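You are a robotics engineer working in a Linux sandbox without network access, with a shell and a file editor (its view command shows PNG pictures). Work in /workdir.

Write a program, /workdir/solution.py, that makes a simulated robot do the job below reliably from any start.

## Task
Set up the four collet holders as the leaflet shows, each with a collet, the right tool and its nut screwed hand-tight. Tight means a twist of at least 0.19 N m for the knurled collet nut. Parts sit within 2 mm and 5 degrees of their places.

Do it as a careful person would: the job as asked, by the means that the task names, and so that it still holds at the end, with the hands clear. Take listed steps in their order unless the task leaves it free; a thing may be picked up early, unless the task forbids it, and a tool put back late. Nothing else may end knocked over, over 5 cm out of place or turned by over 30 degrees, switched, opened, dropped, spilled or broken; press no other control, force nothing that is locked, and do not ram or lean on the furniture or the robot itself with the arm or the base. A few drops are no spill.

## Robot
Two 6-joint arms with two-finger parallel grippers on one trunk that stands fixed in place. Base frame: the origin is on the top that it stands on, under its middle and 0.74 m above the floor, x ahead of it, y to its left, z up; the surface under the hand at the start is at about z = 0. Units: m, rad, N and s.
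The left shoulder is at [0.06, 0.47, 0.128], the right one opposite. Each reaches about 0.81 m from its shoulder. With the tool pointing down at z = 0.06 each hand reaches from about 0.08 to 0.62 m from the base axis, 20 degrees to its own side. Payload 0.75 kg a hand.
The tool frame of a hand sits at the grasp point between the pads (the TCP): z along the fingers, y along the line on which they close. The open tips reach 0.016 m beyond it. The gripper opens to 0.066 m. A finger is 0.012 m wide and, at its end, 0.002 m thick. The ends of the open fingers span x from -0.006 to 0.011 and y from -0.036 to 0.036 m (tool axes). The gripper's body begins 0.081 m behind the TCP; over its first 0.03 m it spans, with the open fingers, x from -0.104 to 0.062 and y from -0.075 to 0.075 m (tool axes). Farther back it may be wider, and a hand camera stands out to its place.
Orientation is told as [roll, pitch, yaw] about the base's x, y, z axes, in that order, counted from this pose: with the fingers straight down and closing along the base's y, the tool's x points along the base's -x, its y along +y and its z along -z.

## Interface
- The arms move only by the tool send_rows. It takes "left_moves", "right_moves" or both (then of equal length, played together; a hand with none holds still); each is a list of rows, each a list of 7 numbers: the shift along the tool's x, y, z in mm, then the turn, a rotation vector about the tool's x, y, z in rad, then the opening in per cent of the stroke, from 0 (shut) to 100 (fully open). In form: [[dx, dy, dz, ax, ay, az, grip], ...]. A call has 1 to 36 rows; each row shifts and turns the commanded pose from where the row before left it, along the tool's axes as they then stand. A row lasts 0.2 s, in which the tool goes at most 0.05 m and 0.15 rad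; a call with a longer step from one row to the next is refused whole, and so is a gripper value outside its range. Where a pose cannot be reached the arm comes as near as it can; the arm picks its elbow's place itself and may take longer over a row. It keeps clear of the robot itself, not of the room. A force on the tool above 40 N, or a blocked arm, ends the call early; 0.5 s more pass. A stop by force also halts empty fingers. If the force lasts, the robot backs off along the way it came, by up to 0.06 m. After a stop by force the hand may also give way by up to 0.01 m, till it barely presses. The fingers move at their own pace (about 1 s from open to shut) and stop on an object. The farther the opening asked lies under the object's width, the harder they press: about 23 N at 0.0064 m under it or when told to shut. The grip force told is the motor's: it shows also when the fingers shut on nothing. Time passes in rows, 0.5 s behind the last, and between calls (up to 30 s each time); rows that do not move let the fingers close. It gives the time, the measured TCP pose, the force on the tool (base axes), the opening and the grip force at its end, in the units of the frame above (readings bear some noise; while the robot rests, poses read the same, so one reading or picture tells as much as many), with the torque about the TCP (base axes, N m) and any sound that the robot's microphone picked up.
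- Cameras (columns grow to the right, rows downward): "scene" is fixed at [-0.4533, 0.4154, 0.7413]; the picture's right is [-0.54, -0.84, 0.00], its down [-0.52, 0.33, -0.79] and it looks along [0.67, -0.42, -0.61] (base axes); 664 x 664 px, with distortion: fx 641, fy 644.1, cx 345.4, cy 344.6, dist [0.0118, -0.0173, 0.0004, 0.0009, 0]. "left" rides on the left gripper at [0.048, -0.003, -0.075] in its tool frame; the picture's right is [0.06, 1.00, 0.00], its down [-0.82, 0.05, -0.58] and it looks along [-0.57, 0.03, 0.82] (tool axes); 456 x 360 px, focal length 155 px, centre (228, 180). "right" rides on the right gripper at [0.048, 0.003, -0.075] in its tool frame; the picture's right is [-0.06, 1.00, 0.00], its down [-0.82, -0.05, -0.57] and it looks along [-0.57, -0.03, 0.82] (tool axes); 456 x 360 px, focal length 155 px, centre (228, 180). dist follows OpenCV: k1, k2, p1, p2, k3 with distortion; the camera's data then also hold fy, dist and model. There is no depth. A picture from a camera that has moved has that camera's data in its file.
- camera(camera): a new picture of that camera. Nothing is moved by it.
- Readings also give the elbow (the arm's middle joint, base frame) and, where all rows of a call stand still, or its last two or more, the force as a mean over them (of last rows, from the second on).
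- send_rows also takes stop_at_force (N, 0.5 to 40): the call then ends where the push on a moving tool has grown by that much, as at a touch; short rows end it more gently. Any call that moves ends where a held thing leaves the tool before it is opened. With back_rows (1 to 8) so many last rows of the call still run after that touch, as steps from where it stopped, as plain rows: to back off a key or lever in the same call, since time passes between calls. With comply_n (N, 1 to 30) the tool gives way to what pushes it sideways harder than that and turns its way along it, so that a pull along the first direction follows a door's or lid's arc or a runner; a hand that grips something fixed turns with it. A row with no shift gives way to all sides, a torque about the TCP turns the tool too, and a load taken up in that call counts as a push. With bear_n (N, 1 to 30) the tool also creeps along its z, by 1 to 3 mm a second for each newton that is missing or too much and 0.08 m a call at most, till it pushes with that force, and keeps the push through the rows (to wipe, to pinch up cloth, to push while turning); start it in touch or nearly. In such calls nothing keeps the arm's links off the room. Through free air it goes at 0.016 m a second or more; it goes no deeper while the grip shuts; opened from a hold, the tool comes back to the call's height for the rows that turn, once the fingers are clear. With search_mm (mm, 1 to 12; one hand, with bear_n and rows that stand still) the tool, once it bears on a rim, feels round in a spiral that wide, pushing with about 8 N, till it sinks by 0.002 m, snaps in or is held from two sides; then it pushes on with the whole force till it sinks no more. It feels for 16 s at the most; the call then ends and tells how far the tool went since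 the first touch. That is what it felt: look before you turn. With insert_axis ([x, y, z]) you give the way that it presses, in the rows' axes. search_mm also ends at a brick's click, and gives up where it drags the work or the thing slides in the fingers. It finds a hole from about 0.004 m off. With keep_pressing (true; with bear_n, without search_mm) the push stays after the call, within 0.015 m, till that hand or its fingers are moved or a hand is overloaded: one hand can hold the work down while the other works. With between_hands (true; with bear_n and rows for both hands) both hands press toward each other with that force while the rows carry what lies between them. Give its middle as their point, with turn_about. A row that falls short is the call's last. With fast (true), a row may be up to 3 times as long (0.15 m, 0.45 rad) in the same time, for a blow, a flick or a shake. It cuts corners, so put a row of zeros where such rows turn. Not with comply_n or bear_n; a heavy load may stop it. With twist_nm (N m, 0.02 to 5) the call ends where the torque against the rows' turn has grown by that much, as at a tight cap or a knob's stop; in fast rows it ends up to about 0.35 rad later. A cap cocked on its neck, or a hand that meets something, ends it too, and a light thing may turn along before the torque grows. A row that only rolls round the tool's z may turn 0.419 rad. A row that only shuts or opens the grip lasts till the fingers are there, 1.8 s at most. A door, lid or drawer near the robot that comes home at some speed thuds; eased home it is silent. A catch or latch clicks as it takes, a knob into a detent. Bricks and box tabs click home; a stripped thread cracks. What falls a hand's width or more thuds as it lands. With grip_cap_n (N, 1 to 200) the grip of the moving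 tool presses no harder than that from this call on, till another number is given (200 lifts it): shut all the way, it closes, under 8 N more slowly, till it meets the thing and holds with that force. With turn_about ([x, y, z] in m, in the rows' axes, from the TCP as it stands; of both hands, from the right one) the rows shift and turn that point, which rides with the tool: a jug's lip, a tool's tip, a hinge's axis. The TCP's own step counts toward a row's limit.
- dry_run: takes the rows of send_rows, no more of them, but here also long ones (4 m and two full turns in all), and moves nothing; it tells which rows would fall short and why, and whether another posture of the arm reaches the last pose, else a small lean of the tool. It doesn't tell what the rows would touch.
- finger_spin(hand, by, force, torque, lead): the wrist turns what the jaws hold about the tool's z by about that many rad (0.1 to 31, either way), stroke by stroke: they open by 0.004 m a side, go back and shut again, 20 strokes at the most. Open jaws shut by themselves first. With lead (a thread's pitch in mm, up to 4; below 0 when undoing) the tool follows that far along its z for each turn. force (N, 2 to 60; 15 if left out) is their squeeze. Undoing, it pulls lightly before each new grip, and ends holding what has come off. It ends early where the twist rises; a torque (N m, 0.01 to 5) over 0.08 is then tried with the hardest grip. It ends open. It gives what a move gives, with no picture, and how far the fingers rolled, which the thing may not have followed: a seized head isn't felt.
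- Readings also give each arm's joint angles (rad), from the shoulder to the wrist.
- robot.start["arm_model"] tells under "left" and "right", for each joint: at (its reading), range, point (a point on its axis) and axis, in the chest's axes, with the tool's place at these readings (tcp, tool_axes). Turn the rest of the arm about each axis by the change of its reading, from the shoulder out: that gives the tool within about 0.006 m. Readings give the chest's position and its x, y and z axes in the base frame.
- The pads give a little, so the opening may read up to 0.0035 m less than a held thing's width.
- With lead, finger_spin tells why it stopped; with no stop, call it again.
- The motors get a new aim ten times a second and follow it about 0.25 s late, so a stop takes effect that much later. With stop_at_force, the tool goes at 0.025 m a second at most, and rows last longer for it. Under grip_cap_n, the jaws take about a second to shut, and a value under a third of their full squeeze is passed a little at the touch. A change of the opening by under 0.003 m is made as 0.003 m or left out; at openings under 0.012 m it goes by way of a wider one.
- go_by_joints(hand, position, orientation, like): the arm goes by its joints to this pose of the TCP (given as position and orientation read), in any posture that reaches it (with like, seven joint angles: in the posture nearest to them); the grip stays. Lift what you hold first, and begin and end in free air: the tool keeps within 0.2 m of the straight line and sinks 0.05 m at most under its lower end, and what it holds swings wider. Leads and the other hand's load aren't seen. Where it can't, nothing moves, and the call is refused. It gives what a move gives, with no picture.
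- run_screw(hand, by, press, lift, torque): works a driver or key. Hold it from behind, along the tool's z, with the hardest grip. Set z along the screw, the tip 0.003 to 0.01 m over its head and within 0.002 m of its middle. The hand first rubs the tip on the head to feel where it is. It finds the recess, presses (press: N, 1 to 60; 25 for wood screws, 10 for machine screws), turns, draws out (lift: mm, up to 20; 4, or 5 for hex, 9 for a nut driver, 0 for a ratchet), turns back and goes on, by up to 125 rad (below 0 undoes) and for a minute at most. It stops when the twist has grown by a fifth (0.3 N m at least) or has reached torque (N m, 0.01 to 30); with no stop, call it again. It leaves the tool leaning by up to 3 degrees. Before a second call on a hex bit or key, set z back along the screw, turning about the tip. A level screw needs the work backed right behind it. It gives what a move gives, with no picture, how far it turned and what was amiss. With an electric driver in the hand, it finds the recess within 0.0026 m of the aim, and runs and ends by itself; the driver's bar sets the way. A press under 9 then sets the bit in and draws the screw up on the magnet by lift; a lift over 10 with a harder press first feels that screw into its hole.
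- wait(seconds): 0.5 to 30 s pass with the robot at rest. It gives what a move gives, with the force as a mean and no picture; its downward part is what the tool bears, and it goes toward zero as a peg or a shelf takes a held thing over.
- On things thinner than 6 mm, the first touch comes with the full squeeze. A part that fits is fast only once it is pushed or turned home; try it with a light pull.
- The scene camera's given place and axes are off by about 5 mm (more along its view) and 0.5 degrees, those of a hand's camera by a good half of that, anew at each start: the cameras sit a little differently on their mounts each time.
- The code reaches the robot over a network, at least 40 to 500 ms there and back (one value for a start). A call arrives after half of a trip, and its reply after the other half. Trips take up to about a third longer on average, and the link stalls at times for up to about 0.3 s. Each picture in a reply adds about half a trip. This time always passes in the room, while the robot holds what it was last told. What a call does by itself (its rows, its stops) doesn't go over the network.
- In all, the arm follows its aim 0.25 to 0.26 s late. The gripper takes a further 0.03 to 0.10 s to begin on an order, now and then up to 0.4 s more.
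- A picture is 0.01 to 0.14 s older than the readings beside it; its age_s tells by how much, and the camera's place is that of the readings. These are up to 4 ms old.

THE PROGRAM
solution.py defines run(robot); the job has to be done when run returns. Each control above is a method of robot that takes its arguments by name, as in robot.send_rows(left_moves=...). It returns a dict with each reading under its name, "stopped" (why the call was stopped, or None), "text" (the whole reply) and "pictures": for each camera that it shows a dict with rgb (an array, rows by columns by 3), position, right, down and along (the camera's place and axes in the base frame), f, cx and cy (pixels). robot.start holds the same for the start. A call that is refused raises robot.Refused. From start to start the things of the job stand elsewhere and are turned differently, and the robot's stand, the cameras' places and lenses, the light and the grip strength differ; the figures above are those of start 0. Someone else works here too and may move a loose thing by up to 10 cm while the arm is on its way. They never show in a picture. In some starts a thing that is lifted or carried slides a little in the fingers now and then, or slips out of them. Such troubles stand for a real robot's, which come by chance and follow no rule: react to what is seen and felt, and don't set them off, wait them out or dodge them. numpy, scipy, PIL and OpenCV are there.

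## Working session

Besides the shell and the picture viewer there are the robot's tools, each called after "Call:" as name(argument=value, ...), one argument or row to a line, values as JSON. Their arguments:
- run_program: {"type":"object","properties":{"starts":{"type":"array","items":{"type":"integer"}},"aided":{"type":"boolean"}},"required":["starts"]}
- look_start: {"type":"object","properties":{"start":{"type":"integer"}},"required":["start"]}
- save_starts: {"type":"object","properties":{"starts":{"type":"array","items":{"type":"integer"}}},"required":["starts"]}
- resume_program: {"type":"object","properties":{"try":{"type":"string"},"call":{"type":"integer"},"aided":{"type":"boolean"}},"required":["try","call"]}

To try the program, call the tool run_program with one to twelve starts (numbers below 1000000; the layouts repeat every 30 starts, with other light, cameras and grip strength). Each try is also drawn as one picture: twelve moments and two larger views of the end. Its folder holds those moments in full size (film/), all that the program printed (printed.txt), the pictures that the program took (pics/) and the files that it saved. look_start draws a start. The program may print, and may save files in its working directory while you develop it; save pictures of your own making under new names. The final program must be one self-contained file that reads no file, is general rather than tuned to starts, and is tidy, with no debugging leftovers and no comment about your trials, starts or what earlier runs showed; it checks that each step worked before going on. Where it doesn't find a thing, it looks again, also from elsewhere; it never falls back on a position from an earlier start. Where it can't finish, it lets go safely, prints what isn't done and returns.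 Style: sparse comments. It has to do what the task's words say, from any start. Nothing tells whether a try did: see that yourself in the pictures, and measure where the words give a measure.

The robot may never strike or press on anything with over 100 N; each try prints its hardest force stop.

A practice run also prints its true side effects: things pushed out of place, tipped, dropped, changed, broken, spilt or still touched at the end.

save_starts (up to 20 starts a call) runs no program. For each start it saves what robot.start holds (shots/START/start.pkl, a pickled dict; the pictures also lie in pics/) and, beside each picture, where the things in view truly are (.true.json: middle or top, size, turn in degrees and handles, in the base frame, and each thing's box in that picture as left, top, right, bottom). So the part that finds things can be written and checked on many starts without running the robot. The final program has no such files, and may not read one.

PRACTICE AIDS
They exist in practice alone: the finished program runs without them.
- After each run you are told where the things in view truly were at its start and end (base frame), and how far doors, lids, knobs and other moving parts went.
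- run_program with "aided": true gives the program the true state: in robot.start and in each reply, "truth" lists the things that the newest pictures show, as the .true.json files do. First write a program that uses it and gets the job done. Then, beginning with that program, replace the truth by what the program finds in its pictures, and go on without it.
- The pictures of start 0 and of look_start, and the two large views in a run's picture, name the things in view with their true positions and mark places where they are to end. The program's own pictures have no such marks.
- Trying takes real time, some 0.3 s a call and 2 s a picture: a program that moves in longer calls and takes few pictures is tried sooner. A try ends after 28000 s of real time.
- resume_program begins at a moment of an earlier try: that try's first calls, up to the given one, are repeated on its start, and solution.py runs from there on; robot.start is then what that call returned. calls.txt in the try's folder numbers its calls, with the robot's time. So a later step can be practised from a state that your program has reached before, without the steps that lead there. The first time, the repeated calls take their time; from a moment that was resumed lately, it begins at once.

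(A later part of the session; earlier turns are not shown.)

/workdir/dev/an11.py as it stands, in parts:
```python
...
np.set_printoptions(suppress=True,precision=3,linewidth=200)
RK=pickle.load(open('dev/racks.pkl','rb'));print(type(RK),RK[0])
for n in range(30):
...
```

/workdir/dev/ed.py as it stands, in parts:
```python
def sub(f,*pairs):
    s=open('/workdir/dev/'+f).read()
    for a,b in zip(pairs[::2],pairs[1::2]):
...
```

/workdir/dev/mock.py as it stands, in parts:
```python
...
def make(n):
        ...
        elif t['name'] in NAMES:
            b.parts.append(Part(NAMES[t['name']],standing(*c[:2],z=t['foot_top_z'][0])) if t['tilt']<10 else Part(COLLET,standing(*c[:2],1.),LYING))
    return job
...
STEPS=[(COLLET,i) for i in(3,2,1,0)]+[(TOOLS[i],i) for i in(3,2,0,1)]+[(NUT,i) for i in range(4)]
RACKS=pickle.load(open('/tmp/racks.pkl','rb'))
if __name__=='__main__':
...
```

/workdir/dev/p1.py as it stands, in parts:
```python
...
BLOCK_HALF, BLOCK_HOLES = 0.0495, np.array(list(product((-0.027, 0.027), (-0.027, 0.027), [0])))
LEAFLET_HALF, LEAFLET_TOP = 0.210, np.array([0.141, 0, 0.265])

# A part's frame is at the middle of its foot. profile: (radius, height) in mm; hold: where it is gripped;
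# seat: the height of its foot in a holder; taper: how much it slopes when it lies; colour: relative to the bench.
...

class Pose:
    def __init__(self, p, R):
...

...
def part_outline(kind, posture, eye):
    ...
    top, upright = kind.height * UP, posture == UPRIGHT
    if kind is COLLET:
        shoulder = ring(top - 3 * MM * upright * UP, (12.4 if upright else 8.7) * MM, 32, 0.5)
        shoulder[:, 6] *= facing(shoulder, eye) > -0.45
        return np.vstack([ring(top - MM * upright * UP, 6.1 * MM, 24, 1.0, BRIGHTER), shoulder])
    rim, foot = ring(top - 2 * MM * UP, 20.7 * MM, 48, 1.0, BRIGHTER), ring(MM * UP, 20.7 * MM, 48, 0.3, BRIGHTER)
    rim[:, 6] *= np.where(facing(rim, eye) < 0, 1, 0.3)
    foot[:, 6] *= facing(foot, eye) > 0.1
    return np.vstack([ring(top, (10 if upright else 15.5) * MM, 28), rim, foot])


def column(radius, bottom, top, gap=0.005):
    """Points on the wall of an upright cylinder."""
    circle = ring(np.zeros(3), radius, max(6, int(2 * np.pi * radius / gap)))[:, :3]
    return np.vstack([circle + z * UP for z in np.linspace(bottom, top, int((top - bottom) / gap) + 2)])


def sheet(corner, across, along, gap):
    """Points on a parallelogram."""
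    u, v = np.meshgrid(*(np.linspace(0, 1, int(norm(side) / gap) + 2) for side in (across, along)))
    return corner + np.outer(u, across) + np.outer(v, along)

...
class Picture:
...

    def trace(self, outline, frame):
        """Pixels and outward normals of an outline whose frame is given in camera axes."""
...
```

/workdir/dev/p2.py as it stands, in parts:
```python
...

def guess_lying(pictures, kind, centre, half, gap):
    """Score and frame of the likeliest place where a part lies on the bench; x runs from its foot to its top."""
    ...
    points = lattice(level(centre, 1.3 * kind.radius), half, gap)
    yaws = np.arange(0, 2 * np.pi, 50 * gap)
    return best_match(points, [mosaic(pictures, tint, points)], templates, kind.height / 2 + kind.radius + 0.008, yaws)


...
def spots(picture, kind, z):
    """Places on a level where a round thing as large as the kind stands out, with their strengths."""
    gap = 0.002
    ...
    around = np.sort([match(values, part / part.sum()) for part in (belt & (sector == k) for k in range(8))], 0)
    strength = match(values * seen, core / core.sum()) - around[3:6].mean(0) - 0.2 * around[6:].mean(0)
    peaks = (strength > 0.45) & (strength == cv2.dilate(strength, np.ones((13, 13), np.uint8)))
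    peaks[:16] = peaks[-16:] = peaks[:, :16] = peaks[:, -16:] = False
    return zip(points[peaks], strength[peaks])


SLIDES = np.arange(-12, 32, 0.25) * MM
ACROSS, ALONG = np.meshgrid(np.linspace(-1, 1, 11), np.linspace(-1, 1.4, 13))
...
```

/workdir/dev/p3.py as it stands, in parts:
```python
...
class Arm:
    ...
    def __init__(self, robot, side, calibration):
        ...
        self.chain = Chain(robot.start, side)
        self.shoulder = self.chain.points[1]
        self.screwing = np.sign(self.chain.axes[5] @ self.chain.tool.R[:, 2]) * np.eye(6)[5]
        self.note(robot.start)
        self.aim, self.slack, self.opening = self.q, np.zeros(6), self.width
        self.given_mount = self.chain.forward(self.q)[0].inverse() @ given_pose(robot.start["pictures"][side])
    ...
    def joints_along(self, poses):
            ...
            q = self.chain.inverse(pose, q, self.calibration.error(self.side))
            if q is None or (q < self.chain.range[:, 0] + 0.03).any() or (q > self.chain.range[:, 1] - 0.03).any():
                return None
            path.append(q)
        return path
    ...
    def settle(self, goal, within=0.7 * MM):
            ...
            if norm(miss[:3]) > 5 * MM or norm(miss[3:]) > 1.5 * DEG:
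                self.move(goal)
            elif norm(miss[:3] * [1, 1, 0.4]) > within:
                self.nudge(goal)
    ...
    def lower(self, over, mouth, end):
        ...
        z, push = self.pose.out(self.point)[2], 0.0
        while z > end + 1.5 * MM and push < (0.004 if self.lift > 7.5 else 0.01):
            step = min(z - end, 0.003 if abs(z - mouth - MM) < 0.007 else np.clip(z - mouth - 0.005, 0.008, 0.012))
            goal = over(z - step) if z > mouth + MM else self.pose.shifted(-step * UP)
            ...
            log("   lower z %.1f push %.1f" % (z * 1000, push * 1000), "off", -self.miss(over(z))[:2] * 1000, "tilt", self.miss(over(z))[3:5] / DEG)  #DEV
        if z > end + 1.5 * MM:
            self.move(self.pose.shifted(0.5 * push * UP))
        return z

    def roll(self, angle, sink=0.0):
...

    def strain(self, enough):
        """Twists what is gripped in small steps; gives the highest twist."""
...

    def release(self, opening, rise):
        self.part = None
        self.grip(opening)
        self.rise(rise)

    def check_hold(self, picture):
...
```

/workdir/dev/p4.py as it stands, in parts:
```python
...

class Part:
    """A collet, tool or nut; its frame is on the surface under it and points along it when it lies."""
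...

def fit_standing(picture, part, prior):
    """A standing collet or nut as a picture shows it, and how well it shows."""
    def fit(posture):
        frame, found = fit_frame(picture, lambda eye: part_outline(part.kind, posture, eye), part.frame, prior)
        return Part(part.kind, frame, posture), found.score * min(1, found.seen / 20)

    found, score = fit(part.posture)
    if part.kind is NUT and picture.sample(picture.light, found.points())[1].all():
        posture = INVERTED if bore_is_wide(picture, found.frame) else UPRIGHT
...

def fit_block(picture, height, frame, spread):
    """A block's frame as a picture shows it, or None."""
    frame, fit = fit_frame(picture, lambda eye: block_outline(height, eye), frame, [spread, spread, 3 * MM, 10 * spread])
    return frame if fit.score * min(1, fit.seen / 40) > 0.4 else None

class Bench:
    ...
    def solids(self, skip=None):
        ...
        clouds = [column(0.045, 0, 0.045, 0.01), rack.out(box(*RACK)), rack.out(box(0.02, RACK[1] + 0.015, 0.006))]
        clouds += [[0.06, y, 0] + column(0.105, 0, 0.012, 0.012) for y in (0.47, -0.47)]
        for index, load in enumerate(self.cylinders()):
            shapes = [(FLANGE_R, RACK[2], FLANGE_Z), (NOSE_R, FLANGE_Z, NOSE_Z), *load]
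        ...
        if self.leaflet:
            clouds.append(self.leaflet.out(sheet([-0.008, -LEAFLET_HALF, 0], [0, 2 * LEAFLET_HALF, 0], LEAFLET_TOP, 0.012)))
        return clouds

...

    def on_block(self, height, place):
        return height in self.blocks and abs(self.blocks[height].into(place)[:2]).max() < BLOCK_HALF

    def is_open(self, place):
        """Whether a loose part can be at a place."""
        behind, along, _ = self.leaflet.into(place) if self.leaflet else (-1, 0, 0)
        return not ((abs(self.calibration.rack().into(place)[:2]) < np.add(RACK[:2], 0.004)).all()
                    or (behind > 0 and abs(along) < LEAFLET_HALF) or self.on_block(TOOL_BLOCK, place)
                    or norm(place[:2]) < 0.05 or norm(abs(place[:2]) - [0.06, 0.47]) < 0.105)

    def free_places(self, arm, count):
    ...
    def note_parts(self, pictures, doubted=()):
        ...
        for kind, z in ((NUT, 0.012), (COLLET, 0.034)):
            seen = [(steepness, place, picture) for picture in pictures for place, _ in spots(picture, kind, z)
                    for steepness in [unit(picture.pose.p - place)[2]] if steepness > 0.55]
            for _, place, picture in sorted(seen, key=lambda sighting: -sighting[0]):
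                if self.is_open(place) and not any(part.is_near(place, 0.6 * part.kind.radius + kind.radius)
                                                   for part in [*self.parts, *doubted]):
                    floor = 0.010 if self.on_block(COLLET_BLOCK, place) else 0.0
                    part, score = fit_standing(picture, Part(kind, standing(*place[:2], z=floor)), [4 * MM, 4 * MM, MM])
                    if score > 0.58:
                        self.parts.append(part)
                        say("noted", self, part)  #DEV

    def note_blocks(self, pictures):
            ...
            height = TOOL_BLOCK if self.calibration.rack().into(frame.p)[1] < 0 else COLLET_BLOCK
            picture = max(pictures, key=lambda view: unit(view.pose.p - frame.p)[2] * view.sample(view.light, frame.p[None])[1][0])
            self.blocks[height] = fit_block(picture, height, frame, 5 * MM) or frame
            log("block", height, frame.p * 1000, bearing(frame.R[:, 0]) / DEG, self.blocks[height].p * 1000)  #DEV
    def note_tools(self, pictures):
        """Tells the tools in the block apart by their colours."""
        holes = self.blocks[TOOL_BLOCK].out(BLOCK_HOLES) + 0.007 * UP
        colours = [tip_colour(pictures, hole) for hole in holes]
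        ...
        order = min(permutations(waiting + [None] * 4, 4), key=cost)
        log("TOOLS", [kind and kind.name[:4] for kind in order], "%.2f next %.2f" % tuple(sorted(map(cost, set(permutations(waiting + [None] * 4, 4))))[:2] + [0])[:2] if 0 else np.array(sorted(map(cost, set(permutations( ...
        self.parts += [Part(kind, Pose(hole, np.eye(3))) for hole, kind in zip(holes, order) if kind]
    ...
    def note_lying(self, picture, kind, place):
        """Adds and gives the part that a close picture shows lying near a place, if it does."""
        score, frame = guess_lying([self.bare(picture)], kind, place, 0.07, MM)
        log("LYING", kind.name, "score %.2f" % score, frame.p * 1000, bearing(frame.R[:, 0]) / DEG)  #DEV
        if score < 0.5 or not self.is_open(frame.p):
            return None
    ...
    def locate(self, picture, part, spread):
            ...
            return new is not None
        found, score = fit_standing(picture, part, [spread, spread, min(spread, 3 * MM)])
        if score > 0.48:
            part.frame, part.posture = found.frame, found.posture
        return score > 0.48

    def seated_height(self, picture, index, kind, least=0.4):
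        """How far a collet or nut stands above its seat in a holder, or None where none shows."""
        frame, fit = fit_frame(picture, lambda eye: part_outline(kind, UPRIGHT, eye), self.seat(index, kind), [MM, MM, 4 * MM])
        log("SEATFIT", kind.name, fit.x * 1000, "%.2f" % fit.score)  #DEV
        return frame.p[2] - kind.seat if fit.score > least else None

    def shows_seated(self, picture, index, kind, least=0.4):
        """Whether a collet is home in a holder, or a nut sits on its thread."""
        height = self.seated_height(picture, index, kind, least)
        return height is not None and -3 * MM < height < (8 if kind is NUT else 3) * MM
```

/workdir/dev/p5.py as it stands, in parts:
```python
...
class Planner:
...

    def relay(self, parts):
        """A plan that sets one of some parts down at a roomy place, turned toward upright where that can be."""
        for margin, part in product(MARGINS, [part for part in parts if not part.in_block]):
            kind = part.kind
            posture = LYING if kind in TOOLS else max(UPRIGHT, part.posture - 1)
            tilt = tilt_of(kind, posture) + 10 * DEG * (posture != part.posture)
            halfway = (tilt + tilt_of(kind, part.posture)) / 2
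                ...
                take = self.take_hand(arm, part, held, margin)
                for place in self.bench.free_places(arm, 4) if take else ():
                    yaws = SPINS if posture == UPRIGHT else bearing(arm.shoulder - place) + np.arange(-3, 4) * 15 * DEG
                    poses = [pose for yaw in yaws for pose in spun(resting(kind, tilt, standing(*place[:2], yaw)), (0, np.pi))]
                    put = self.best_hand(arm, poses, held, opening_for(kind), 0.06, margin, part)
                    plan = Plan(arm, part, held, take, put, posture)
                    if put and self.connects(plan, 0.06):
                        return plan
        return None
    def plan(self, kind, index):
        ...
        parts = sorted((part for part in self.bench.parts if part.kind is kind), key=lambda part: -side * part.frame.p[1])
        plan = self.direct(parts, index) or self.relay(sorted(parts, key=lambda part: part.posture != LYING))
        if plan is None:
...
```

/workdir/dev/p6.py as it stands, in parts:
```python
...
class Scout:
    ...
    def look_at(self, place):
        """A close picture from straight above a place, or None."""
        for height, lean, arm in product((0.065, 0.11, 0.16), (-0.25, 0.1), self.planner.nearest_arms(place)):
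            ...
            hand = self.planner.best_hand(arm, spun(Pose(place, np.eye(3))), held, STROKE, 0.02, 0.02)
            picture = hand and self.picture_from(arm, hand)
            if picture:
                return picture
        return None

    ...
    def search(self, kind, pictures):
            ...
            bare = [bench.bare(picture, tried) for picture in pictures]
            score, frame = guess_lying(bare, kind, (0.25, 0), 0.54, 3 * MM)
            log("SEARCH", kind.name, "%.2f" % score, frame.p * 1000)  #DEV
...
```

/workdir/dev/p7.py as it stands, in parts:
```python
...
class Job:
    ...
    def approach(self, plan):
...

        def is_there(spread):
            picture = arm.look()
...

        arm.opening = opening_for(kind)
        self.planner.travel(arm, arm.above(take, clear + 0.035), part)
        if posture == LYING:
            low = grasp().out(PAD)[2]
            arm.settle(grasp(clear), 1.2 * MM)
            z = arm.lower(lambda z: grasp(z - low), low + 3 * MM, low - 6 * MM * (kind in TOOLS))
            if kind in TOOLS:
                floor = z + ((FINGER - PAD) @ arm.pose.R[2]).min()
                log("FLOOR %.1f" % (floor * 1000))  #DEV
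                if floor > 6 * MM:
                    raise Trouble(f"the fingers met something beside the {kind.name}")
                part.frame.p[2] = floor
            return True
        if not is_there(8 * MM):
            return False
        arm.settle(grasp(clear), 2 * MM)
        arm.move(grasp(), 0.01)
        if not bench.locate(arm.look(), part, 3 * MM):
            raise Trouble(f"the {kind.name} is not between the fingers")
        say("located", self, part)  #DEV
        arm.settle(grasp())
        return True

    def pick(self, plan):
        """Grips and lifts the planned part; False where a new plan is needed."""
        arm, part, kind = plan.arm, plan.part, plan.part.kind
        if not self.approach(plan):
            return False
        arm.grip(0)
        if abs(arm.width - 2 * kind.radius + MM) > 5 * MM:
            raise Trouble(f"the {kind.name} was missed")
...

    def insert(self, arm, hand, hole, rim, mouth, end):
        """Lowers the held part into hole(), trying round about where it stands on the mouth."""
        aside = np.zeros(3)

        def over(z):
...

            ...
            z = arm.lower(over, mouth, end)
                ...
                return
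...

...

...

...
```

```bash
cd /workdir && cat > /tmp/e1.py <<'E'
import sys;sys.path.insert(0,'/workdir/dev')
from ed import sub
sub('p2.py',
'''def guess_lying(pictures, kind, centre, half, gap):''','''def guess_lying(pictures, kind, is_open, centre, half, gap):''',
'''    yaws = np.arange(0, 2 * np.pi, 50 * gap)
    return best_match(points, [mosaic(pictures, tint, points)], templates, kind.height / 2 + kind.radius + 0.008, yaws)
''','''    layer = np.where(is_open(points), mosaic(pictures, tint, points), -1)
    yaws = np.arange(0, 2 * np.pi, 50 * gap)
    return best_match(points, [layer], templates, kind.height / 2 + kind.radius + 0.008, yaws)
''',
'''    """Places on a level where a round thing as large as the kind stands out, with their strengths."""''',
'''    """Places on a level where a round thing as large as the kind stands out."""''',
''' - around[3:6].mean(0) - 0.2 * around[6:].mean(0)
    peaks = (strength > 0.45)''',''' - around[1:4].mean(0) - 0.25 * around[4:].mean(0)
    peaks = (strength > 0.5)''',
'''    return zip(points[peaks], strength[peaks])''','''    return points[peaks]''',
'np.arange(-12, 32, 0.25)','np.arange(-4, 32, 0.25)')
sub('p3.py',
'''            if q is None or (q < self.chain.range[:, 0] + 0.03).any() or (q > self.chain.range[:, 1] - 0.03).any():
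                return None
''','''            if q is None or (q < self.limits[:, 0]).any() or (q > self.limits[:, 1]).any():
                return None
''',
'''        self.shoulder = self.chain.points[1]
''','''        self.shoulder = self.chain.points[1]
        self.limits = self.chain.range + [0.03, -0.03]
        self.limits[4, 0] = 0.25                    # a straight wrist cannot follow
''',
'''        while z > end + 1.5 * MM and push < (0.004 if self.lift > 7.5 else 0.01):
''','''        while z > end + 1.5 * MM:
''',
'''        if z > end + 1.5 * MM:
            self.move(self.pose.shifted(0.5 * push * UP))
        return z
''','''            if push > (0.004 if self.lift > 7.5 else 0.010 if before - z < 0.4 * step else 0.018):
                self.move(self.pose.shifted(0.5 * push * UP))
                break
        return z
''',
'''    def strain(self, enough):''','''    def shuts_on(self, kind):
        """Shuts the fingers and tells whether they meet something as thick as a kind of part."""
        self.grip(0)
        return abs(self.width - 2 * kind.radius + MM) < 4.5 * MM

    def strain(self, enough):''')
sub('p1.py',
'''LEAFLET_HALF, LEAFLET_TOP = 0.210, np.array([0.141, 0, 0.265])
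''','''LEAFLET_HALF, LEAFLET_TOP = 0.210, np.array([0.141, 0, 0.265])
WALL = 0.42                         # behind the rack
''',
'''class Pose:''','''def within(frame, half_x, half_y, places):
    return (abs(frame.into(places)[..., :2]) < (half_x, half_y)).all(-1)


class Pose:''',
'''    def trace(self, outline, frame):''','''    def steepness(self, points):
        """The sine of the angle from which some places are seen, or 0 where any is out of view."""
        return unit(self.pose.p - points.mean(0))[2] * self.sample(self.light, points)[1].all()

    def trace(self, outline, frame):''')
sub('p4.py',
'''    if part.kind is NUT and picture.sample(picture.light, found.points())[1].all():''','''    if part.kind is NUT and picture.steepness(found.points()) > 0.5:''',
'''    frame, fit = fit_frame(picture, lambda eye: block_outline(height, eye), frame, [spread, spread, 3 * MM, 10 * spread])
''','''    prior = [spread, spread, 1.3 * MM, 10 * spread]
    frame, fit = fit_frame(picture, partial(block_outline, height), Pose(level(frame.p), frame.R), prior)
''',
'''lambda eye: part_outline(part.kind, posture, eye)''','''partial(part_outline, part.kind, posture)''',
'''        clouds += [[0.06, y, 0] + column(0.105, 0, 0.012, 0.012) for y in (0.47, -0.47)]
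''','''        clouds += [foot + column(0.105, 0, 0.012, 0.012) for foot in FEET]
        clouds.append(rack.out(sheet([WALL, -0.7, 0], [0, 1.4, 0], 0.45 * UP, 0.03)))
''',
'''            clouds.append(self.leaflet.out(sheet([-0.008, -LEAFLET_HALF, 0], [0, 2 * LEAFLET_HALF, 0], LEAFLET_TOP, 0.012)))
''','''            paper = sheet([-0.008, -LEAFLET_HALF, 0], [0, 2 * LEAFLET_HALF, 0], LEAFLET_TOP, 0.012)
            clouds.append(self.leaflet.out(paper))
''',
'''        return height in self.blocks and abs(self.blocks[height].into(place)[:2]).max() < BLOCK_HALF
''','''        return height in self.blocks and within(self.blocks[height], BLOCK_HALF, BLOCK_HALF, places)
''','def on_block(self, height, place):','def on_block(self, height, places):',
'''    def is_open(self, place):
        """Whether a loose part can be at a place."""
        behind, along, _ = self.leaflet.into(place) if self.leaflet else (-1, 0, 0)
        return not ((abs(self.calibration.rack().into(place)[:2]) < np.add(RACK[:2], 0.004)).all()
                    or (behind > 0 and abs(along) < LEAFLET_HALF) or self.on_block(TOOL_BLOCK, place)
                    or norm(place[:2]) < 0.05 or norm(abs(place[:2]) - [0.06, 0.47]) < 0.105)
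''','''    def is_open(self, places):
        """Whether a loose part can be at a place, or at each of several."""
        rack = self.calibration.rack()
        taken = within(rack, RACK[0] + 0.004, RACK[1] + 0.004, places) | self.on_block(TOOL_BLOCK, places)
        taken |= norm(places[..., :2], axis=-1) < 0.05
        for foot in FEET:
            taken |= (norm((places - foot)[..., :2], axis=-1) < 0.105) | within(standing(-0.14, foot[1]), 0.2, 0.1, places)
        if self.leaflet:
            taken |= within(self.leaflet @ standing(0.3, 0), 0.3, LEAFLET_HALF, places)
        return within(rack, WALL - 0.07, 0.62, places) & ~taken
''',
'''class Part:''','''FEET = np.array([[0.06, 0.47, 0], [0.06, -0.47, 0]])    # of the arms


class Part:''',
'''            seen = [(steepness, place, picture) for picture in pictures for place, _ in spots(picture, kind, z)
                    for steepness in [unit(picture.pose.p - place)[2]] if steepness > 0.55]
            for _, place, picture in sorted(seen, key=lambda sighting: -sighting[0]):
                if self.is_open(place) and not any(part.is_near(place, 0.6 * part.kind.radius + kind.radius)
                                                   for part in [*self.parts, *doubted]):
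                    floor = 0.010 if self.on_block(COLLET_BLOCK, place) else 0.0
                    part, score = fit_standing(picture, Part(kind, standing(*place[:2], z=floor)), [4 * MM, 4 * MM, MM])
                    if score > 0.58:
                        self.parts.append(part)
                        say("noted", self, part)  #DEV
''','''            seen = [(picture.steepness(place[None]), place, picture)
                    for picture in pictures for place in spots(picture, kind, z) if self.is_open(place)]
            for steepness, place, picture in sorted(seen, key=lambda sighting: -sighting[0]):
                near = (part.is_near(place, 0.6 * part.kind.radius + kind.radius) for part in [*self.parts, *doubted])
                if steepness > 0.55 and not any(near):
                    floor = 0.010 if self.on_block(COLLET_BLOCK, place) else 0.0
                    part, score = fit_standing(picture, Part(kind, standing(*place[:2], z=floor)), 4 * MM)
                    if score > 0.58 and borne_out(part, [other for other in pictures if other is not picture]):
                        self.parts.append(part)
                        say("noted", self, part)  #DEV
''',
'''def fit_standing(picture, part, prior):
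    """A standing collet or nut as a picture shows it, and how well it shows."""
    def fit(posture):
        frame, found = fit_frame(picture, partial(part_outline, part.kind, posture), part.frame, prior)
''','''def fit_standing(picture, part, spread, sink=MM):
    """A standing collet or nut as a picture shows it, and how well it shows."""
    def fit(posture):
        frame, found = fit_frame(picture, partial(part_outline, part.kind, posture), part.frame, [spread, spread, sink])
''',
'''def fit_block(''','''def borne_out(part, pictures):
    """Whether the steepest of some other pictures agrees; from its head, a lying collet looks like a standing one."""
    points = part.points()
    picture = max(pictures, key=lambda view: view.steepness(points), default=None)
    if part.kind is NUT or picture is None or picture.steepness(points) < 0.65:
        return True
    return fit_standing(picture, part, 4 * MM)[1] > 0.55


def fit_block(''',
'''            picture = max(pictures, key=lambda view: unit(view.pose.p - frame.p)[2] * view.sample(view.light, frame.p[None])[1][0])
''','''            picture = max(pictures, key=lambda view: view.steepness(frame.p[None]))
''',
'''guess_lying([self.bare(picture)], kind, place, 0.07, MM)''','''guess_lying([self.bare(picture)], kind, self.is_open, place, 0.07, MM)''',
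'''        if score < 0.5 or not self.is_open(frame.p):''','''        if score < 0.5:''',
'''        found, score = fit_standing(picture, part, [spread, spread, min(spread, 3 * MM)])
        if score > 0.48:
            part.frame, part.posture = found.frame, found.posture
        return score > 0.48

    def seated_height(self, picture, index, kind, least=0.4):
        """How far a collet or nut stands above its seat in a holder, or None where none shows."""
        frame, fit = fit_frame(picture, lambda eye: part_outline(kind, UPRIGHT, eye), self.seat(index, kind), [MM, MM, 4 * MM])
''','''        found, score = fit_standing(picture, part, spread, min(spread, 2 * MM))
        there = score > (0.33 if part.kind is NUT else 0.48)
        if there:
            part.frame, part.posture = found.frame, found.posture
        return there

    def seated_height(self, picture, index, kind):
        """How far a collet or nut stands above its seat in a holder, or None where none shows."""
        frame, fit = fit_frame(picture, partial(part_outline, kind, UPRIGHT), self.seat(index, kind), [MM, MM, 4 * MM])
''',
'''if fit.score > least else None

    def shows_seated(self, picture, index, kind, least=0.4):
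        """Whether a collet is home in a holder, or a nut sits on its thread."""
        height = self.seated_height(picture, index, kind, least)
        return height is not None and -3 * MM < height < (8 if kind is NUT else 3) * MM
''','''if fit.score > 0.48 else None

    def shows_collet(self, picture, index):
        height = self.seated_height(picture, index, COLLET)
        return height is not None and abs(height) < 3 * MM
''',
'''"%.2f next %.2f" % tuple(sorted(map(cost, set(permutations(waiting + [None] * 4, 4))))[:2] + [0])[:2] if 0 else ''','',
'''        holes = self.blocks[TOOL_BLOCK].out(BLOCK_HOLES) + 0.007 * UP''','''        holes = self.blocks[TOOL_BLOCK].out(BLOCK_HOLES) + 0.007 * UP''')
sub('p5.py',
'''    def relay(self, parts):
        """A plan that sets one of some parts down at a roomy place, turned toward upright where that can be."""
        for margin, part in product(MARGINS, [part for part in parts if not part.in_block]):
            kind = part.kind
            posture = LYING if kind in TOOLS else max(UPRIGHT, part.posture - 1)
            tilt''','''    def rest_hands(self, arm, part, held, tilt, margin):
        """Hand poses that set a held part down at roomy places, with its top tilted toward the shoulder."""
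        for place in self.bench.free_places(arm, 4):
            yaws = SPINS if tilt < 20 * DEG else bearing(arm.shoulder - place) + np.arange(-3, 4) * 15 * DEG
            poses = [pose for yaw in yaws
                     for pose in spun(resting(part.kind, tilt, standing(*place[:2], yaw)), (0, np.pi))]
            hand = self.best_hand(arm, poses, held, opening_for(part.kind), 0.06, margin, part)
            if hand:
                yield hand

    def relay(self, parts):
        """A plan that sets one of some parts down at a roomy place, turned toward upright where that can be."""
        for raised, margin, part in product((1, 0), MARGINS, parts):
            kind, posture = part.kind, part.posture - raised
            if posture < (LYING if kind in TOOLS else UPRIGHT):
                continue
            tilt''',
'''                for place in self.bench.free_places(arm, 4) if take else ():
                    yaws = SPINS if posture == UPRIGHT else bearing(arm.shoulder - place) + np.arange(-3, 4) * 15 * DEG
                    poses = [pose for yaw in yaws for pose in spun(resting(kind, tilt, standing(*place[:2], yaw)), (0, np.pi))]
                    put = self.best_hand(arm, poses, held, opening_for(kind), 0.06, margin, part)
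                    plan = Plan(arm, part, held, take, put, posture)
                    if put and self.connects(plan, 0.06):
''','''                for put in self.rest_hands(arm, part, held, tilt, margin) if take else ():
                    plan = Plan(arm, part, held, take, put, posture)
                    if self.connects(plan, 0.06):
''',
'10 * DEG * (posture != part.posture)','10 * DEG * raised',
'self.relay(sorted(parts, key=lambda part: part.posture != LYING))','self.relay(parts)')
sub('p6.py',
'''        """A close picture from straight above a place, or None."""''','''        """A close picture from above a place, or None."""''',
'''            picture = hand and self.picture_from(arm, hand)
            if picture:
                return picture
''','''            if hand and self.planner.route(arm, hand, STROKE):
                return self.picture_from(arm, hand)
''',
'guess_lying(bare, kind, (0.25, 0), 0.54, 3 * MM)','guess_lying(bare, kind, bench.is_open, (0.25, 0), 0.6, 3 * MM)')
s=open('/workdir/dev/p7.py').read()
a=s.index('        def is_there(spread):');b=s.index('    def pick(self, plan):')
s=s[:a]+'''        arm.opening = opening_for(kind)
        self.planner.travel(arm, arm.above(take, clear + 0.035), part)
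        if posture == LYING:
            arm.settle(grasp(clear), 1.2 * MM)
            low = grasp().out(PAD)[2]
            z = arm.lower(lambda z: grasp(z - low), low + 3 * MM, low - 6 * MM * (kind in TOOLS))
            if kind in TOOLS:
                part.frame.p[2] = z + ((FINGER - PAD) @ arm.pose.R[2]).min()
                log("FLOOR %.1f" % (part.frame.p[2] * 1000))  #DEV
                if part.frame.p[2] > 6 * MM:
                    raise Trouble(f"the fingers met something beside the {kind.name}")
            return True
        for spread, rise, within_reach in ((8 * MM, clear, 2 * MM), (2 * MM, 0, 2 * MM), (1.5 * MM, 0, 0.7 * MM)):
            picture = arm.look()
            there = bench.locate(picture, part, spread)
            say("located %d" % there if rise else "located" if spread < 2 * MM else "near", self, part)  #DEV
            if not there:
                bench.parts.remove(part)
                bench.mistaken.append(part)
            if rise or not there:
                bench.note_parts([picture])
            if not there and bench.missing(kind) > 0:
                raise Trouble(f"the {kind.name} is not where it was")
            if not there or part.posture != posture or hand_gap(grasp(), arm.opening, bench.points(part)) < 2 * MM:
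                return False
            arm.settle(grasp(rise), within_reach)
        return True

'''.replace('within_reach','tolerance')+s[b:]
a=s.index('        if kind in TOOLS:\n            arm.grip(opening_for(kind))');b=s.index('    def set_down(')
s=s[:a]+'''        if kind is COLLET:
            arm.release(opening_for(kind), 0.02)
            seated = bench.shows_collet(self.sight(arm), index)
        else:
            arm.release(opening_for(kind))
            seated = self.feels(arm, kind, hand_for(plan.put, plan.held, bench.seat(index, kind, end - kind.seat)))
        if not seated:
            raise Trouble(f"the {kind.name} does not sit in T{index + 1}")
        bench.loads[index].append(kind)
        say("SEATED", self, Part(kind, bench.seat(index, kind)))  #DEV

    def feels(self, arm, kind, hand):
        """Whether the fingers find a kind of part at a pose."""
        arm.settle(hand, 1.5 * MM)
        there = arm.shuts_on(kind)
        log("FEELS", kind.name, arm.width)  #DEV
        arm.release(opening_for(kind), 0.02)
        return there

'''+s[b:]
a=s.index('        """Frees the hand after a trouble');b=s.index('    def reach_holder(')
s=s[:a]+'''        """Frees the hand after a trouble; a part that it still holds is laid down where there is room."""
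        arm, part = plan.arm, plan.part
        if arm.holds():
            tilts = np.radians([90, 70, 55]) if part.kind in TOOLS else [tilt_of(part.kind, part.posture)]
            with suppress(Trouble):
                arm.rise(0.04)
                hand = next((hand for tilt in tilts
                             for hand in self.planner.rest_hands(arm, part, arm.held, tilt, MARGINS[-1])), None)
                if hand:
                    return self.set_down(arm, hand)
        if arm.holds():
            here = arm.pose
            with suppress(Trouble):
                arm.lower(lambda z: here.shifted((z - here.out(arm.point)[2]) * UP), 0, 0)
        arm.release(opening_for(part.kind), 0.05)

'''.replace('''                if hand:
                    return self.set_down(arm, hand)''','''                if hand:
                    self.set_down(arm, hand, hand @ arm.held)''')+s[b:]
a=s.index('        if kind in TOOLS:\n            arm, around = self.reach_holder');b=s.index('    def mount(')
s=s[:a]+'''        if kind is not COLLET:
            arm, around = self.reach_holder(index, kind, opening_for(kind))
            return self.feels(arm, kind, around(0.004))
        picture = self.scout.look_at(self.bench.seat(index, kind, kind.height).p)
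        if picture:
            picture.arm.sight_rack(picture, self.bench.cylinders())
        return bool(picture) and self.bench.shows_collet(picture, index)

'''+s[b:]
open('/workdir/dev/p7.py','w').write(s)
sub('p7.py','''        arm.grip(0)
        if abs(arm.width - 2 * kind.radius + MM) > 5 * MM:''','''        if not arm.shuts_on(kind):''',
'''                arm.grip(0)
                if abs(arm.width - 2 * NUT.radius) > 4 * MM:''','''                if not arm.shuts_on(NUT):''',
'''            if z < (mouth + end) / 2 + MM:
''','''            if z < (mouth + end) / 2 + MM:
                if norm(arm.miss(over(z))[:2]) > 5.5 * MM:
                    raise Trouble(f"the {arm.part.kind.name} slid off the holder")
''',
'''    def insert(self, arm, hand, hole, rim, mouth, end):
        """Lowers the held part into hole(), trying round about where it stands on the mouth."""
        aside = np.zeros(3)
''','''    def insert(self, arm, hand, index, mouth, end):
        """Lowers the held part into a holder, trying round about where it stands on the mouth."""
        rim, aside = self.bench.rim(index), np.zeros(3)
''','level(hole(), z)','level(self.bench.holder(index), z)',
'''        rim = bench.rim(index)
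        mouth, end = (NOSE_Z + 0.003, kind.seat + 0.005) if kind is NUT else (rim, kind.seat + 0.002)
        self.insert(arm, plan.put, lambda: bench.holder(index), rim, mouth, end)
''','''        mouth, end = (NOSE_Z + 0.003, kind.seat + 0.005) if kind is NUT else (bench.rim(index), kind.seat + 0.002)
        self.insert(arm, plan.put, index, mouth, end)
''','''        bench, arm, part, kind = self.bench, plan.arm, plan.part, plan.part.kind
        mouth''','''        bench, arm, kind = self.bench, plan.arm, plan.part.kind
        mouth''')
sub('p3.py','''    def release(self, opening, rise):
        self.part = None
        self.grip(opening)
        self.rise(rise)
''','''    def release(self, opening, rise=0.0):
        self.part = None
        self.grip(opening)
        if rise:
            self.rise(rise)
''')
E
python3 /tmp/e1.py && python3 dev/build.py dev && sed -n '25,75p' dev/p7.py
```

```text
1910 lines
            say("hold", self, arm)  #DEV
        arm.sight_rack(picture, self.bench.cylinders())
        return picture

    def approach(self, plan):
        """Brings the open fingers round the part; False where a close look calls for a new plan."""
        bench, (arm, part, held, take, _, _) = self.bench, plan
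        kind, posture, clear = part.kind, part.posture, headway(part, take)

        def grasp(rise=0.0):
            return hand_for(take, held, part.pose).shifted(rise * UP)

        arm.opening = opening_for(kind)
        self.planner.travel(arm, arm.above(take, clear + 0.035), part)
        if posture == LYING:
            arm.settle(grasp(clear), 1.2 * MM)
            low = grasp().out(PAD)[2]
            z = arm.lower(lambda z: grasp(z - low), low + 3 * MM, low - 6 * MM * (kind in TOOLS))
            if kind in TOOLS:
                part.frame.p[2] = z + ((FINGER - PAD) @ arm.pose.R[2]).min()
                log("FLOOR %.1f" % (part.frame.p[2] * 1000))  #DEV
                if part.frame.p[2] > 6 * MM:
                    raise Trouble(f"the fingers met something beside the {kind.name}")
            return True
        for spread, rise, tolerance in ((8 * MM, clear, 2 * MM), (2 * MM, 0, 2 * MM), (1.5 * MM, 0, 0.7 * MM)):
            picture = arm.look()
            there = bench.locate(picture, part, spread)
            say("located %d" % there if rise else "located" if spread < 2 * MM else "near", self, part)  #DEV
            if not there:
                bench.parts.remove(part)
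                bench.mistaken.append(part)
            if rise or not there:
                bench.note_parts([picture])
            if not there and bench.missing(kind) > 0:
                raise Trouble(f"the {kind.name} is not where it was")
            if not there or part.posture != posture or hand_gap(grasp(), arm.opening, bench.points(part)) < 2 * MM:
                return False
            arm.settle(grasp(rise), tolerance)
        return True

    def pick(self, plan):
        """Grips and lifts the planned part; False where a new plan is needed."""
        arm, part, kind = plan.arm, plan.part, plan.part.kind
        if not self.approach(plan):
            return False
        if not arm.shuts_on(kind):
            raise Trouble(f"the {kind.name} was missed")
        if kind is COLLET and part.posture == UPRIGHT and plan.stop is None and arm.width < 0.0224:
            part.posture = INVERTED
            arm.release(opening_for(kind), 0.04)
            return False
```

```bash
cd /workdir && export OMP_NUM_THREADS=1 OPENBLAS_NUM_THREADS=1 && python3 - <<'E'
import sys;sys.path.insert(0,'/workdir/dev')
from ed import sub
sub('p3.py','''                self.move(goal)
            elif''','''                self.move(goal, 0.012)
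            elif''')
sub('mock.py',"standing(*c[:2],1.),LYING","standing(*c[:2],-.09),LYING","/tmp/racks.pkl","/workdir/dev/racks.pkl")
import pickle,glob,re
R=pickle.load(open('dev/racks.pkl','rb'))
for f in sorted(glob.glob('runs/01[789]_*/log.txt')):
    n=int(re.search(r'start(\d+)',f).group(1))%30
    m=re.search(r'rack \[\s*(\S+)\s+(\S+)',''.join(l for l in open(f) if l.startswith('leaflet')))
    if m:
        x,y=float(m.group(1))/1e3,float(m.group(2))/1e3; new=[round(.1855+.05*round((x-.1855)/.05),4),.05*round(y/.05),0]
        if abs(new[0]-R[n][0])+abs(new[1]-R[n][1])>.01: print(n,R[n],new); R[n]=new
pickle.dump(R,open('dev/racks.pkl','wb'))
E
(timeout 560 python3 dev/mock.py 'range(0,15)' > /tmp/m1.txt 2>&1 &) ; timeout 560 python3 dev/mock.py '[24]+list(range(15,24))+list(range(25,30))' > /tmp/m2.txt 2>&1; sleep 5; cat /tmp/m1.txt /tmp/m2.txt | cut -c1-150
```

```text
6 [0.1855, 0.05, 0] [0.1855, 0.0, 0]
7 [0.3355, -0.1, 0] [0.3355, -0.05, 0]
28 [0.1855, -0.05, 0] [0.3355, 0.0, 0]
0 l10 l-0 l-0 l-0 r-0 r-0 r38 r20 l-0 l-10 l-0 r-0 18s 95
1 l20 l-0 l-0 l-0 r-0 r-0 r20 r-0 l-0 l-10 r-10 r-0 18s 99
2 l10 l-0 l-0 l-0 r-0 r-0 r38 r20 l-0 l-0 l-0 r-0 16s 93
3 l38 l-20 l-0 l-0 r-0 r-0 r20 r-0 l-0 r-0 r-0 r-0 20s 111
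4 l10 l-0 l-0 l-0 r-0 r-0 l38 r20 l-0 l-10 l-0 r-0 20s 94
5 l30 l-0 l-0 l-0 r-0 r-0 r30 r10 l-0 l-0 r-0 r30 18s 97
6 l20 l-0 l-0 l-0 r-0 r-0 r20 r-0 l-0 l-10 r-0 r-0 16s 95
7 r30 l20 l-0 l-0 r-0 r-0 r20 r-0 l-0 r-0 r-0 r-0 14s 100
8 l30 l10 l-0 l-0 r-0 r-0 r30 r20 l-0 l-0 r-0 r-0 13s 96
9 l30 l10 l-0 l-0 r-0 r-0 r30 r20 l-0 l-0 r-0 r-0 17s 105
10 r-0 r10 l20 l-0 r-0 r-0 r10 r-0 l-0 r-0 r-0 r-10 16s 87
11 r10 l20 l-0 l-0 r-0 r-0 r20 r-0 l-0 r-0 r-10 r-0 18s 91
12 r20 l20 l-0 l-0 r-0 r-0 r20 r-0 l-0 r-0 r-0 r-0 13s 91
13 l30 l10 l-0 l-0 r-0 r-0 r30 r20 l-0 l-0 r-0 r-0 15s 96
14 r-0 l38 l20 l-0 r-0 r-0 r10 r-0 l-0 r-0 r-0 r-0 11s 91
24 l38 l20 l-0 !loop l-78>l-78>l-78>l-78> r-0 r-0 r-10 r-0 l-0 r-0 r-0 r-0 22s 119
15 r-0 r38 l20 l-0 r-0 r-0 r10 r-0 l-0 r-0 r-10 r-0 17s 91
16 l20 l-0 l-0 l-0 r-0 r10 r45 r30 l-0 l-10 l-0 r-0 16s 100
17 r20 l20 l-0 l-0 r-0 r-0 r20 r-0 l-0 r-0 r-0 r-0 16s 91
18 l38 l20 l-0 !no collet was found r-0 r-0 r-10 r-0 l-0 r-10 r-0 r-0 18s 92
19 r20 l30 l-0 l-0 r-0 r-0 r30 r10 l-10 l-0 r-0 r-0 16s 100
20 r-0 l38 l20 l-0 r-0 r-0 r10 r-0 l-0 r-0 r-10 r-0 15s 93
21 r10 l38 r20 l-0 r-0 r-0 r10 r-0 l-0 r-0 r-0 r-0 15s 92
22 r20 l30 l-0 l-0 r-0 r-0 r-0 r-0 l-0 r-0 r-0 r-0 17s 89
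23 l20 l-0 l-0 l-0 r-0 r10 l30 r30 l-0 l-0 l-0 r-10 15s 97
25 l38 l20 l-0 l-0 r-0 r-0 r20 r-0 l-0 r-0 r-0 r-0 14s 95
26 r38 l20 l-0 l-0 r-0 r-0 r20 r-0 l-0 l-10 r-0 r-10 14s 101
27 l30 l10 l-0 l-0 r-0 r-0 r30 r20 l-0 l-0 r-0 r-0 16s 96
28 l30 l10 l-0 l-0 r-0 r-0 r30 r20 l-0 l-0 r-0 r-0 16s 96
29 r20 l-0 l-0 l-0 r-0 r-0 r30 r10 l-0 l-0 r-10 r-0 16s 93
```

```bash
cd /workdir && export OMP_NUM_THREADS=1 OPENBLAS_NUM_THREADS=1 && python3 - <<'E'
s=open('dev/p5.py').read()
a=s.index('    def rest_hands(');b=s.index('    def relay(')
s=s[:a]+'''    def rest_hands(self, arm, part, held, tilt, margin):
        """Hand poses that set a held part down at roomy places; one that will lie is laid so that it can be raised."""
        kind, lies = part.kind, abs(np.cos(tilt)) < 0.7
        sideways = np.radians([[90], [-90], [120], [-120], [60], [-60], [150], [-150], [180], [30], [-30]])
        for place, yaws in product(self.bench.free_places(arm, 4), sideways if lies else [SPINS]):
            frames = [standing(*place[:2], bearing(arm.shoulder - place) + yaw) for yaw in yaws]
            poses = [pose for frame in frames for pose in spun(resting(kind, tilt, frame), (0, np.pi))]
            hand = self.best_hand(arm, poses, held, opening_for(kind), 0.06, margin, part)
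            if hand and (not lies or self.take_hand(arm, Part(kind, frames[0], LYING), hold_on(kind, -46 * DEG), margin)):
                yield hand

'''+s[b:]
open('dev/p5.py','w').write(s)
E
cat > dev/t24.py <<'E'
import sys;sys.path.insert(0,'/workdir/dev')
from mock import *
rng=np.random.default_rng(int(sys.argv[1]));t00=time.time()
job=make(24);print([do(job,COLLET,i) for i in(3,2,1,0)])
while time.time()-t00<float(sys.argv[2]):
    n=rng.choice([0,1,2,3,5,6,7,8,10,11,12,16,19,28,29]);job=make(n);b=job.bench;k=rng.integers(12);kind,i=STEPS[k]
    for kk,ii in STEPS[:k+1]:
        p=[p for p in b.parts if p.kind is kk];b.parts.remove(p[0]);b.loads[ii].append(kk)
    b.loads[i].pop();b.parts=[p for p in b.parts if p.kind is not kind]
    while 1:
        place=level(b.holder(i))+np.r_[rng.normal(0,.09,2),0]
        if b.is_open(place) and cKDTree(b.points()[:,:2]).query(place[:2])[0]>kind.radius+.015+kind.height/4: break
    post=LYING if kind in TOOLS else rng.choice([LYING,INVERTED]);yaw=rng.uniform(-3.14,3.14)
    b.parts.append(Part(kind,standing(*place[:2],yaw),post));t0=time.time()
    try: o=do(job,kind,i)
    except Trouble as t: o='!'+str(t)
    print(n,kind.name[:5],i,post,(place-b.calibration.rack().p)[:2]*1000,'%.0f'%(yaw/DEG),o,'%.0fs %d'%(time.time()-t0,job.robot.n),flush=True)
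E
(timeout 400 python3 dev/t24.py 1 240 > /tmp/m1.txt 2>&1 &) ; timeout 400 python3 dev/t24.py 2 240 > /tmp/m2.txt 2>&1; sleep 5; cat /tmp/m1.txt /tmp/m2.txt > /tmp/m.txt; wc -l /tmp/m.txt; head -14 /tmp/m.txt; grep '!' /tmp/m.txt
```

```text
113 /tmp/m.txt
['l38', 'l20', 'l-0', 'l-78>l-42>l-0']
8 silve 0 1 [ 74. 150.] 161 l99>l-46 3s 31
3 colle 0 1 [  91. -124.] 15 r-78>r55>r10 3s 23
12 nut 3 1 [-110. -181.] -86 r-46(12,21)>r-0 2s 15
6 nut 2 2 [  79. -136.] 135 r-160(7,53)>r-131>r-46>r-0 7s 47
19 colle 0 1 [-108.  200.] 117 l-78>l-42>l-0 3s 22
7 colle 2 2 [-203.  -52.] 81 r140>r-42>r-0 3s 21
6 silve 0 1 [110. 154.] -109 l94>l-46 4s 32
11 nut 1 2 [-93. 100.] 122 l-136>l-46>l10 3s 22
12 nut 0 2 [-222.  176.] -140 l-136>l-46>l-0 3s 20
6 colle 3 1 [  53. -196.] -67 r86(11,8)>r50(14,8)>r-0 6s 24
28 silve 0 1 [-101.   22.] -103 l-81>l-46 4s 31
3 colle 2 2 [-81. -75.] 123 r140>r-42>r-0 5s 21
3 gold  1 1 [-192.   40.] 70 l60 2s 15
7 colle 3 1 [ 206. -189.] -133 !no collet is within reach 1s 0
1 brown 2 1 [ -84. -113.] -87 !no brown countersink is within reach 2s 18
3 gold  1 1 [ 76. -36.] 116 !no gold twist drill is within reach 3s 18
16 colle 3 1 [ -89. -102.] 109 !no collet is within reach 1s 0
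16 gold  1 1 [  83. -139.] 124 !no gold twist drill is within reach 3s 18
29 colle 1 1 [ 73. -71.] 88 !no collet is within reach 1s 0
3 brown 2 1 [ 79. -76.] -15 !no brown countersink is within reach 3s 18
```

```bash
cd /workdir && export OMP_NUM_THREADS=1 OPENBLAS_NUM_THREADS=1 && cat > dev/t25.py <<'E'
import sys;sys.path.insert(0,'/workdir/dev')
from t23 import *
for run in sorted(glob.glob(sys.argv[1]))[int(sys.argv[2])::2]:
    P=list(each(run,lambda d:d['n']<54 and d['width']>.06));T={}
    for pic in P:
        for t in pic.d['truth'] or []: T[t['name'],tuple(t['centre'])]=t
    b=bench_for(P[-1],T.values());t0=time.time();b.note_parts(P);out=[]
    TT=[t for t in T.values() if t['name'] in('collet','knurled collet nut')]
    for p in b.parts:
        t=min(TT,key=lambda t:norm(t['centre'][:2]-p.frame.p[:2]))
        if norm(t['centre'][:2]-p.frame.p[:2])>.015 or t['tilt']>10 or ('nut' in t['name'])!=(p.kind is NUT) or p.posture: out.append((p.kind.name,p.frame.p.round(3),p.posture,t['name'],t['tilt']))
    print(run[5:],b.missing(COLLET),b.missing(NUT),out,'%.0fs'%(time.time()-t0),flush=True)
E
(timeout 500 python3 dev/t25.py 'runs/01[789]_*' 0 > /tmp/m1.txt 2>&1 &) ; timeout 500 python3 dev/t25.py 'runs/01[789]_*' 1 > /tmp/m2.txt 2>&1; sleep 8; cat /tmp/m1.txt /tmp/m2.txt | sort | tr '\n' ';' | cut -c1-2500; cat dev/x7.py | head -50
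```

```text
017_start1 0 -1 [('nut', array([ 0.16, -0.07,  0.  ]), 0, 'knurled collet nut', 0)] 4s;017_start11 -1 -3 [('nut', array([ 0.25,  0.05, -0.  ]), 0, 'knurled collet nut', 0), ('nut', array([ 0.17, -0.14,  0.  ]), 0, 'knurled collet nut', 0), ('nut', array([ 0.17,  0.01, -0.  ]), 0, 'knurled collet nut', 0), ('nut', array([ 0.26, -0.04, -0.  ]), 0, 'knurled collet nut', 0), ('collet', array([0.38, 0.26, 0.01]), 0, 'collet', 0), ('collet', array([0.45, 0.23, 0.01]), 0, 'collet', 0), ('collet', array([0.23, 0.11, 0.  ]), 0, 'collet', 0)] 4s;017_start16 1 -1 [('nut', array([0.23, 0.1 , 0.  ]), 0, 'knurled collet nut', 0), ('nut', array([0.17, 0.13, 0.  ]), 0, 'knurled collet nut', 0)] 4s;017_start2 1 -1 [('nut', array([0.17, 0.12, 0.  ]), 0, 'knurled collet nut', 0)] 5s;017_start29 1 -1 [('nut', array([0.16, 0.09, 0.  ]), 0, 'knurled collet nut', 0), ('nut', array([ 0.2 , -0.03,  0.  ]), 0, 'knurled collet nut', 0), ('nut', array([0.19, 0.02, 0.  ]), 0, 'knurled collet nut', 0)] 4s;017_start3 0 0 [] 5s;017_start4 0 -1 [('nut', array([0.18, 0.12, 0.  ]), 0, 'knurled collet nut', 0)] 4s;017_start5 0 0 [] 5s;017_start6 0 0 [] 4s;017_start7 0 -3 [('nut', array([0.19, 0.1 , 0.  ]), 0, 'knurled collet nut', 0), ('nut', array([0.17, 0.07, 0.  ]), 0, 'knurled collet nut', 0), ('nut', array([ 0.22, -0.19,  0.  ]), 0, 'knurled collet nut', 0), ('nut', array([ 0.37,  0.11, -0.  ]), 2, 'collet', 0)] 4s;017_start8 0 -1 [('nut', array([ 0.21, -0.14, -0.  ]), 0, 'knurled collet nut', 0), ('nut', array([0.19, 0.07, 0.  ]), 0, 'knurled collet nut', 0)] 4s;017_start9 1 -2 [('nut', array([ 0.22,  0.14, -0.  ]), 0, 'knurled collet nut', 0), ('nut', array([0.16, 0.05, 0.  ]), 0, 'knurled collet nut', 0)] 4s;018_start10 0 0 [] 5s;018_start12 0 -1 [('nut', array([ 0.18, -0.08, -0.  ]),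 0, 'knurled collet nut', 0), ('nut', array([ 0.16, -0.05,  0.  ]), 0, 'knurled collet nut', 0)] 3s;018_start14 0 0 [] 4s;018_start15 0 -1 [('nut', array([ 0.2, -0. , -0. ]), 0, 'knurled collet nut', 0), ('nut', array([0.23, 0.  , 0.  ]), 0, 'knurled collet nut', 0), ('collet', array([0.27, 0.17, 0.01]), 0, 'collet', 0), ('collet', array([0.15, 0.08, 0.  ]), 0, 'collet', 0), ('collet', array([0.28, 0.21, 0.01]), 0, 'collet', 0), ('collet', array([0.23, 0.23, 0.01]), 0, 'collet', 0)] 3s;018_start17 0 0 [] 4s;018_start18 0 -1 [('nut', array([0.2 , 0.07, 0.  ]), 0, 'knurled collet nut', 0), ('collet', array([0.17, 0.31, 0.  ]), 0, 'collet', 0)] 4s;018_start20 0 0 [('nut', array([ 0.24, -0.11,  0.  ]), 0, 'k
def experiment(robot):
    job = Job(robot); job.survey(first=True); bench = job.bench
    rng = np.random.default_rng(int(abs(robot.start['right_position'][0]*1e4)))
    kinds = [COLLET, COLLET, NUT, NUT] + [TOOLS[i] for i in rng.permutation(4)[:3]]
    for kind in kinds:
        try:
            index = TOOLS.index(kind) if kind in TOOLS else int(rng.integers(4))
            opts = []
            for part in bench.parts:
                if part.kind is kind:
                    arm = min(job.arms, key=lambda a: norm(a.shoulder-part.pose.p)) if kind is not COLLET else job.arms[0]
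                    hand = job.best_hand(arm, part.pose.p, hold_on(kind, 0), opening_for(kind), .07, .015, part)
                    if hand: opts.append((arm, part, hold_on(kind, 0), hand)); break
            if not opts: continue
            arm = opts[0][0]; job.pick(*opts[0])
            goal = Pose(level(bench.holder(index), .17), attitude(bearing(bench.holder(index)-arm.shoulder)))
            while arm.headroom(goal) < 0.01: goal = goal.shifted(0.01 * unit(level(arm.shoulder - goal.p)))
            poses = job.route(arm, goal)
            cm = arm.commands(arm.joints_along(poses))[:36]; rows = arm.rows([a for a, _ in cm]); k = int(rng.integers(0, len(rows)-2))
            for r in rows[k:]: r[6] = 100*opening_for(kind)/STROKE
            arm.part = None; arm.opening = opening_for(kind); log('DROP', kind.name, k, len(rows), poses[k].p*1000)
            arm.send(rows, *cm[-1])
        except Trouble as t:
            log('TROUBLE', t); arm.part = None; arm.grip(STROKE); arm.rise(.05)
    log('LOOKS', CTX['n']); pics = []
    for arm in job.arms:
        pics += job.look_over(arm)
        for v in ((.36, .30, .33, -.5, .2), (.36, .56, .30, .6, .2), (.05, .22, .25, -2.2, 0)):
            job.view(arm, v[0], v[1]*arm.sign, v[2], v[3]*arm.sign, v[4])
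    T = {}
    for p in PICS[-14:]:
        for t in p['truth'] or []:
            if t['tilt'] > 10 and t['name'] != 'leaflet': T[tuple(np.round(t['centre'], 2))] = t
    x = job.calibration.x; off = level([.1855 + .05*round((x[0]-.1855)/.05) - x[0], .05*round(x[1]/.05) - x[1]])
    for t in T.values():
        c = np.array(t['centre']) - off; log('FALLEN', t)
        arm = min(job.arms, key=lambda a: norm(a.shoulder-c))
        for dy in (0, 1.2):
            yaw = bearing(c-arm.shoulder)+dy*arm.sign
            if job.view(arm, *level(c+.02*heading(yaw), .10), yaw, -.25) or job.view(arm, *level(c, .17), yaw, 0): log('CLOSE', CTX['n'])
    for arm in job.arms: job.park(arm)
```

```bash
cd /workdir && python3 dev/build.py dev && python3 -c "import ast;ast.parse(open('solution.py').read())"
```

```text
1911 lines
```

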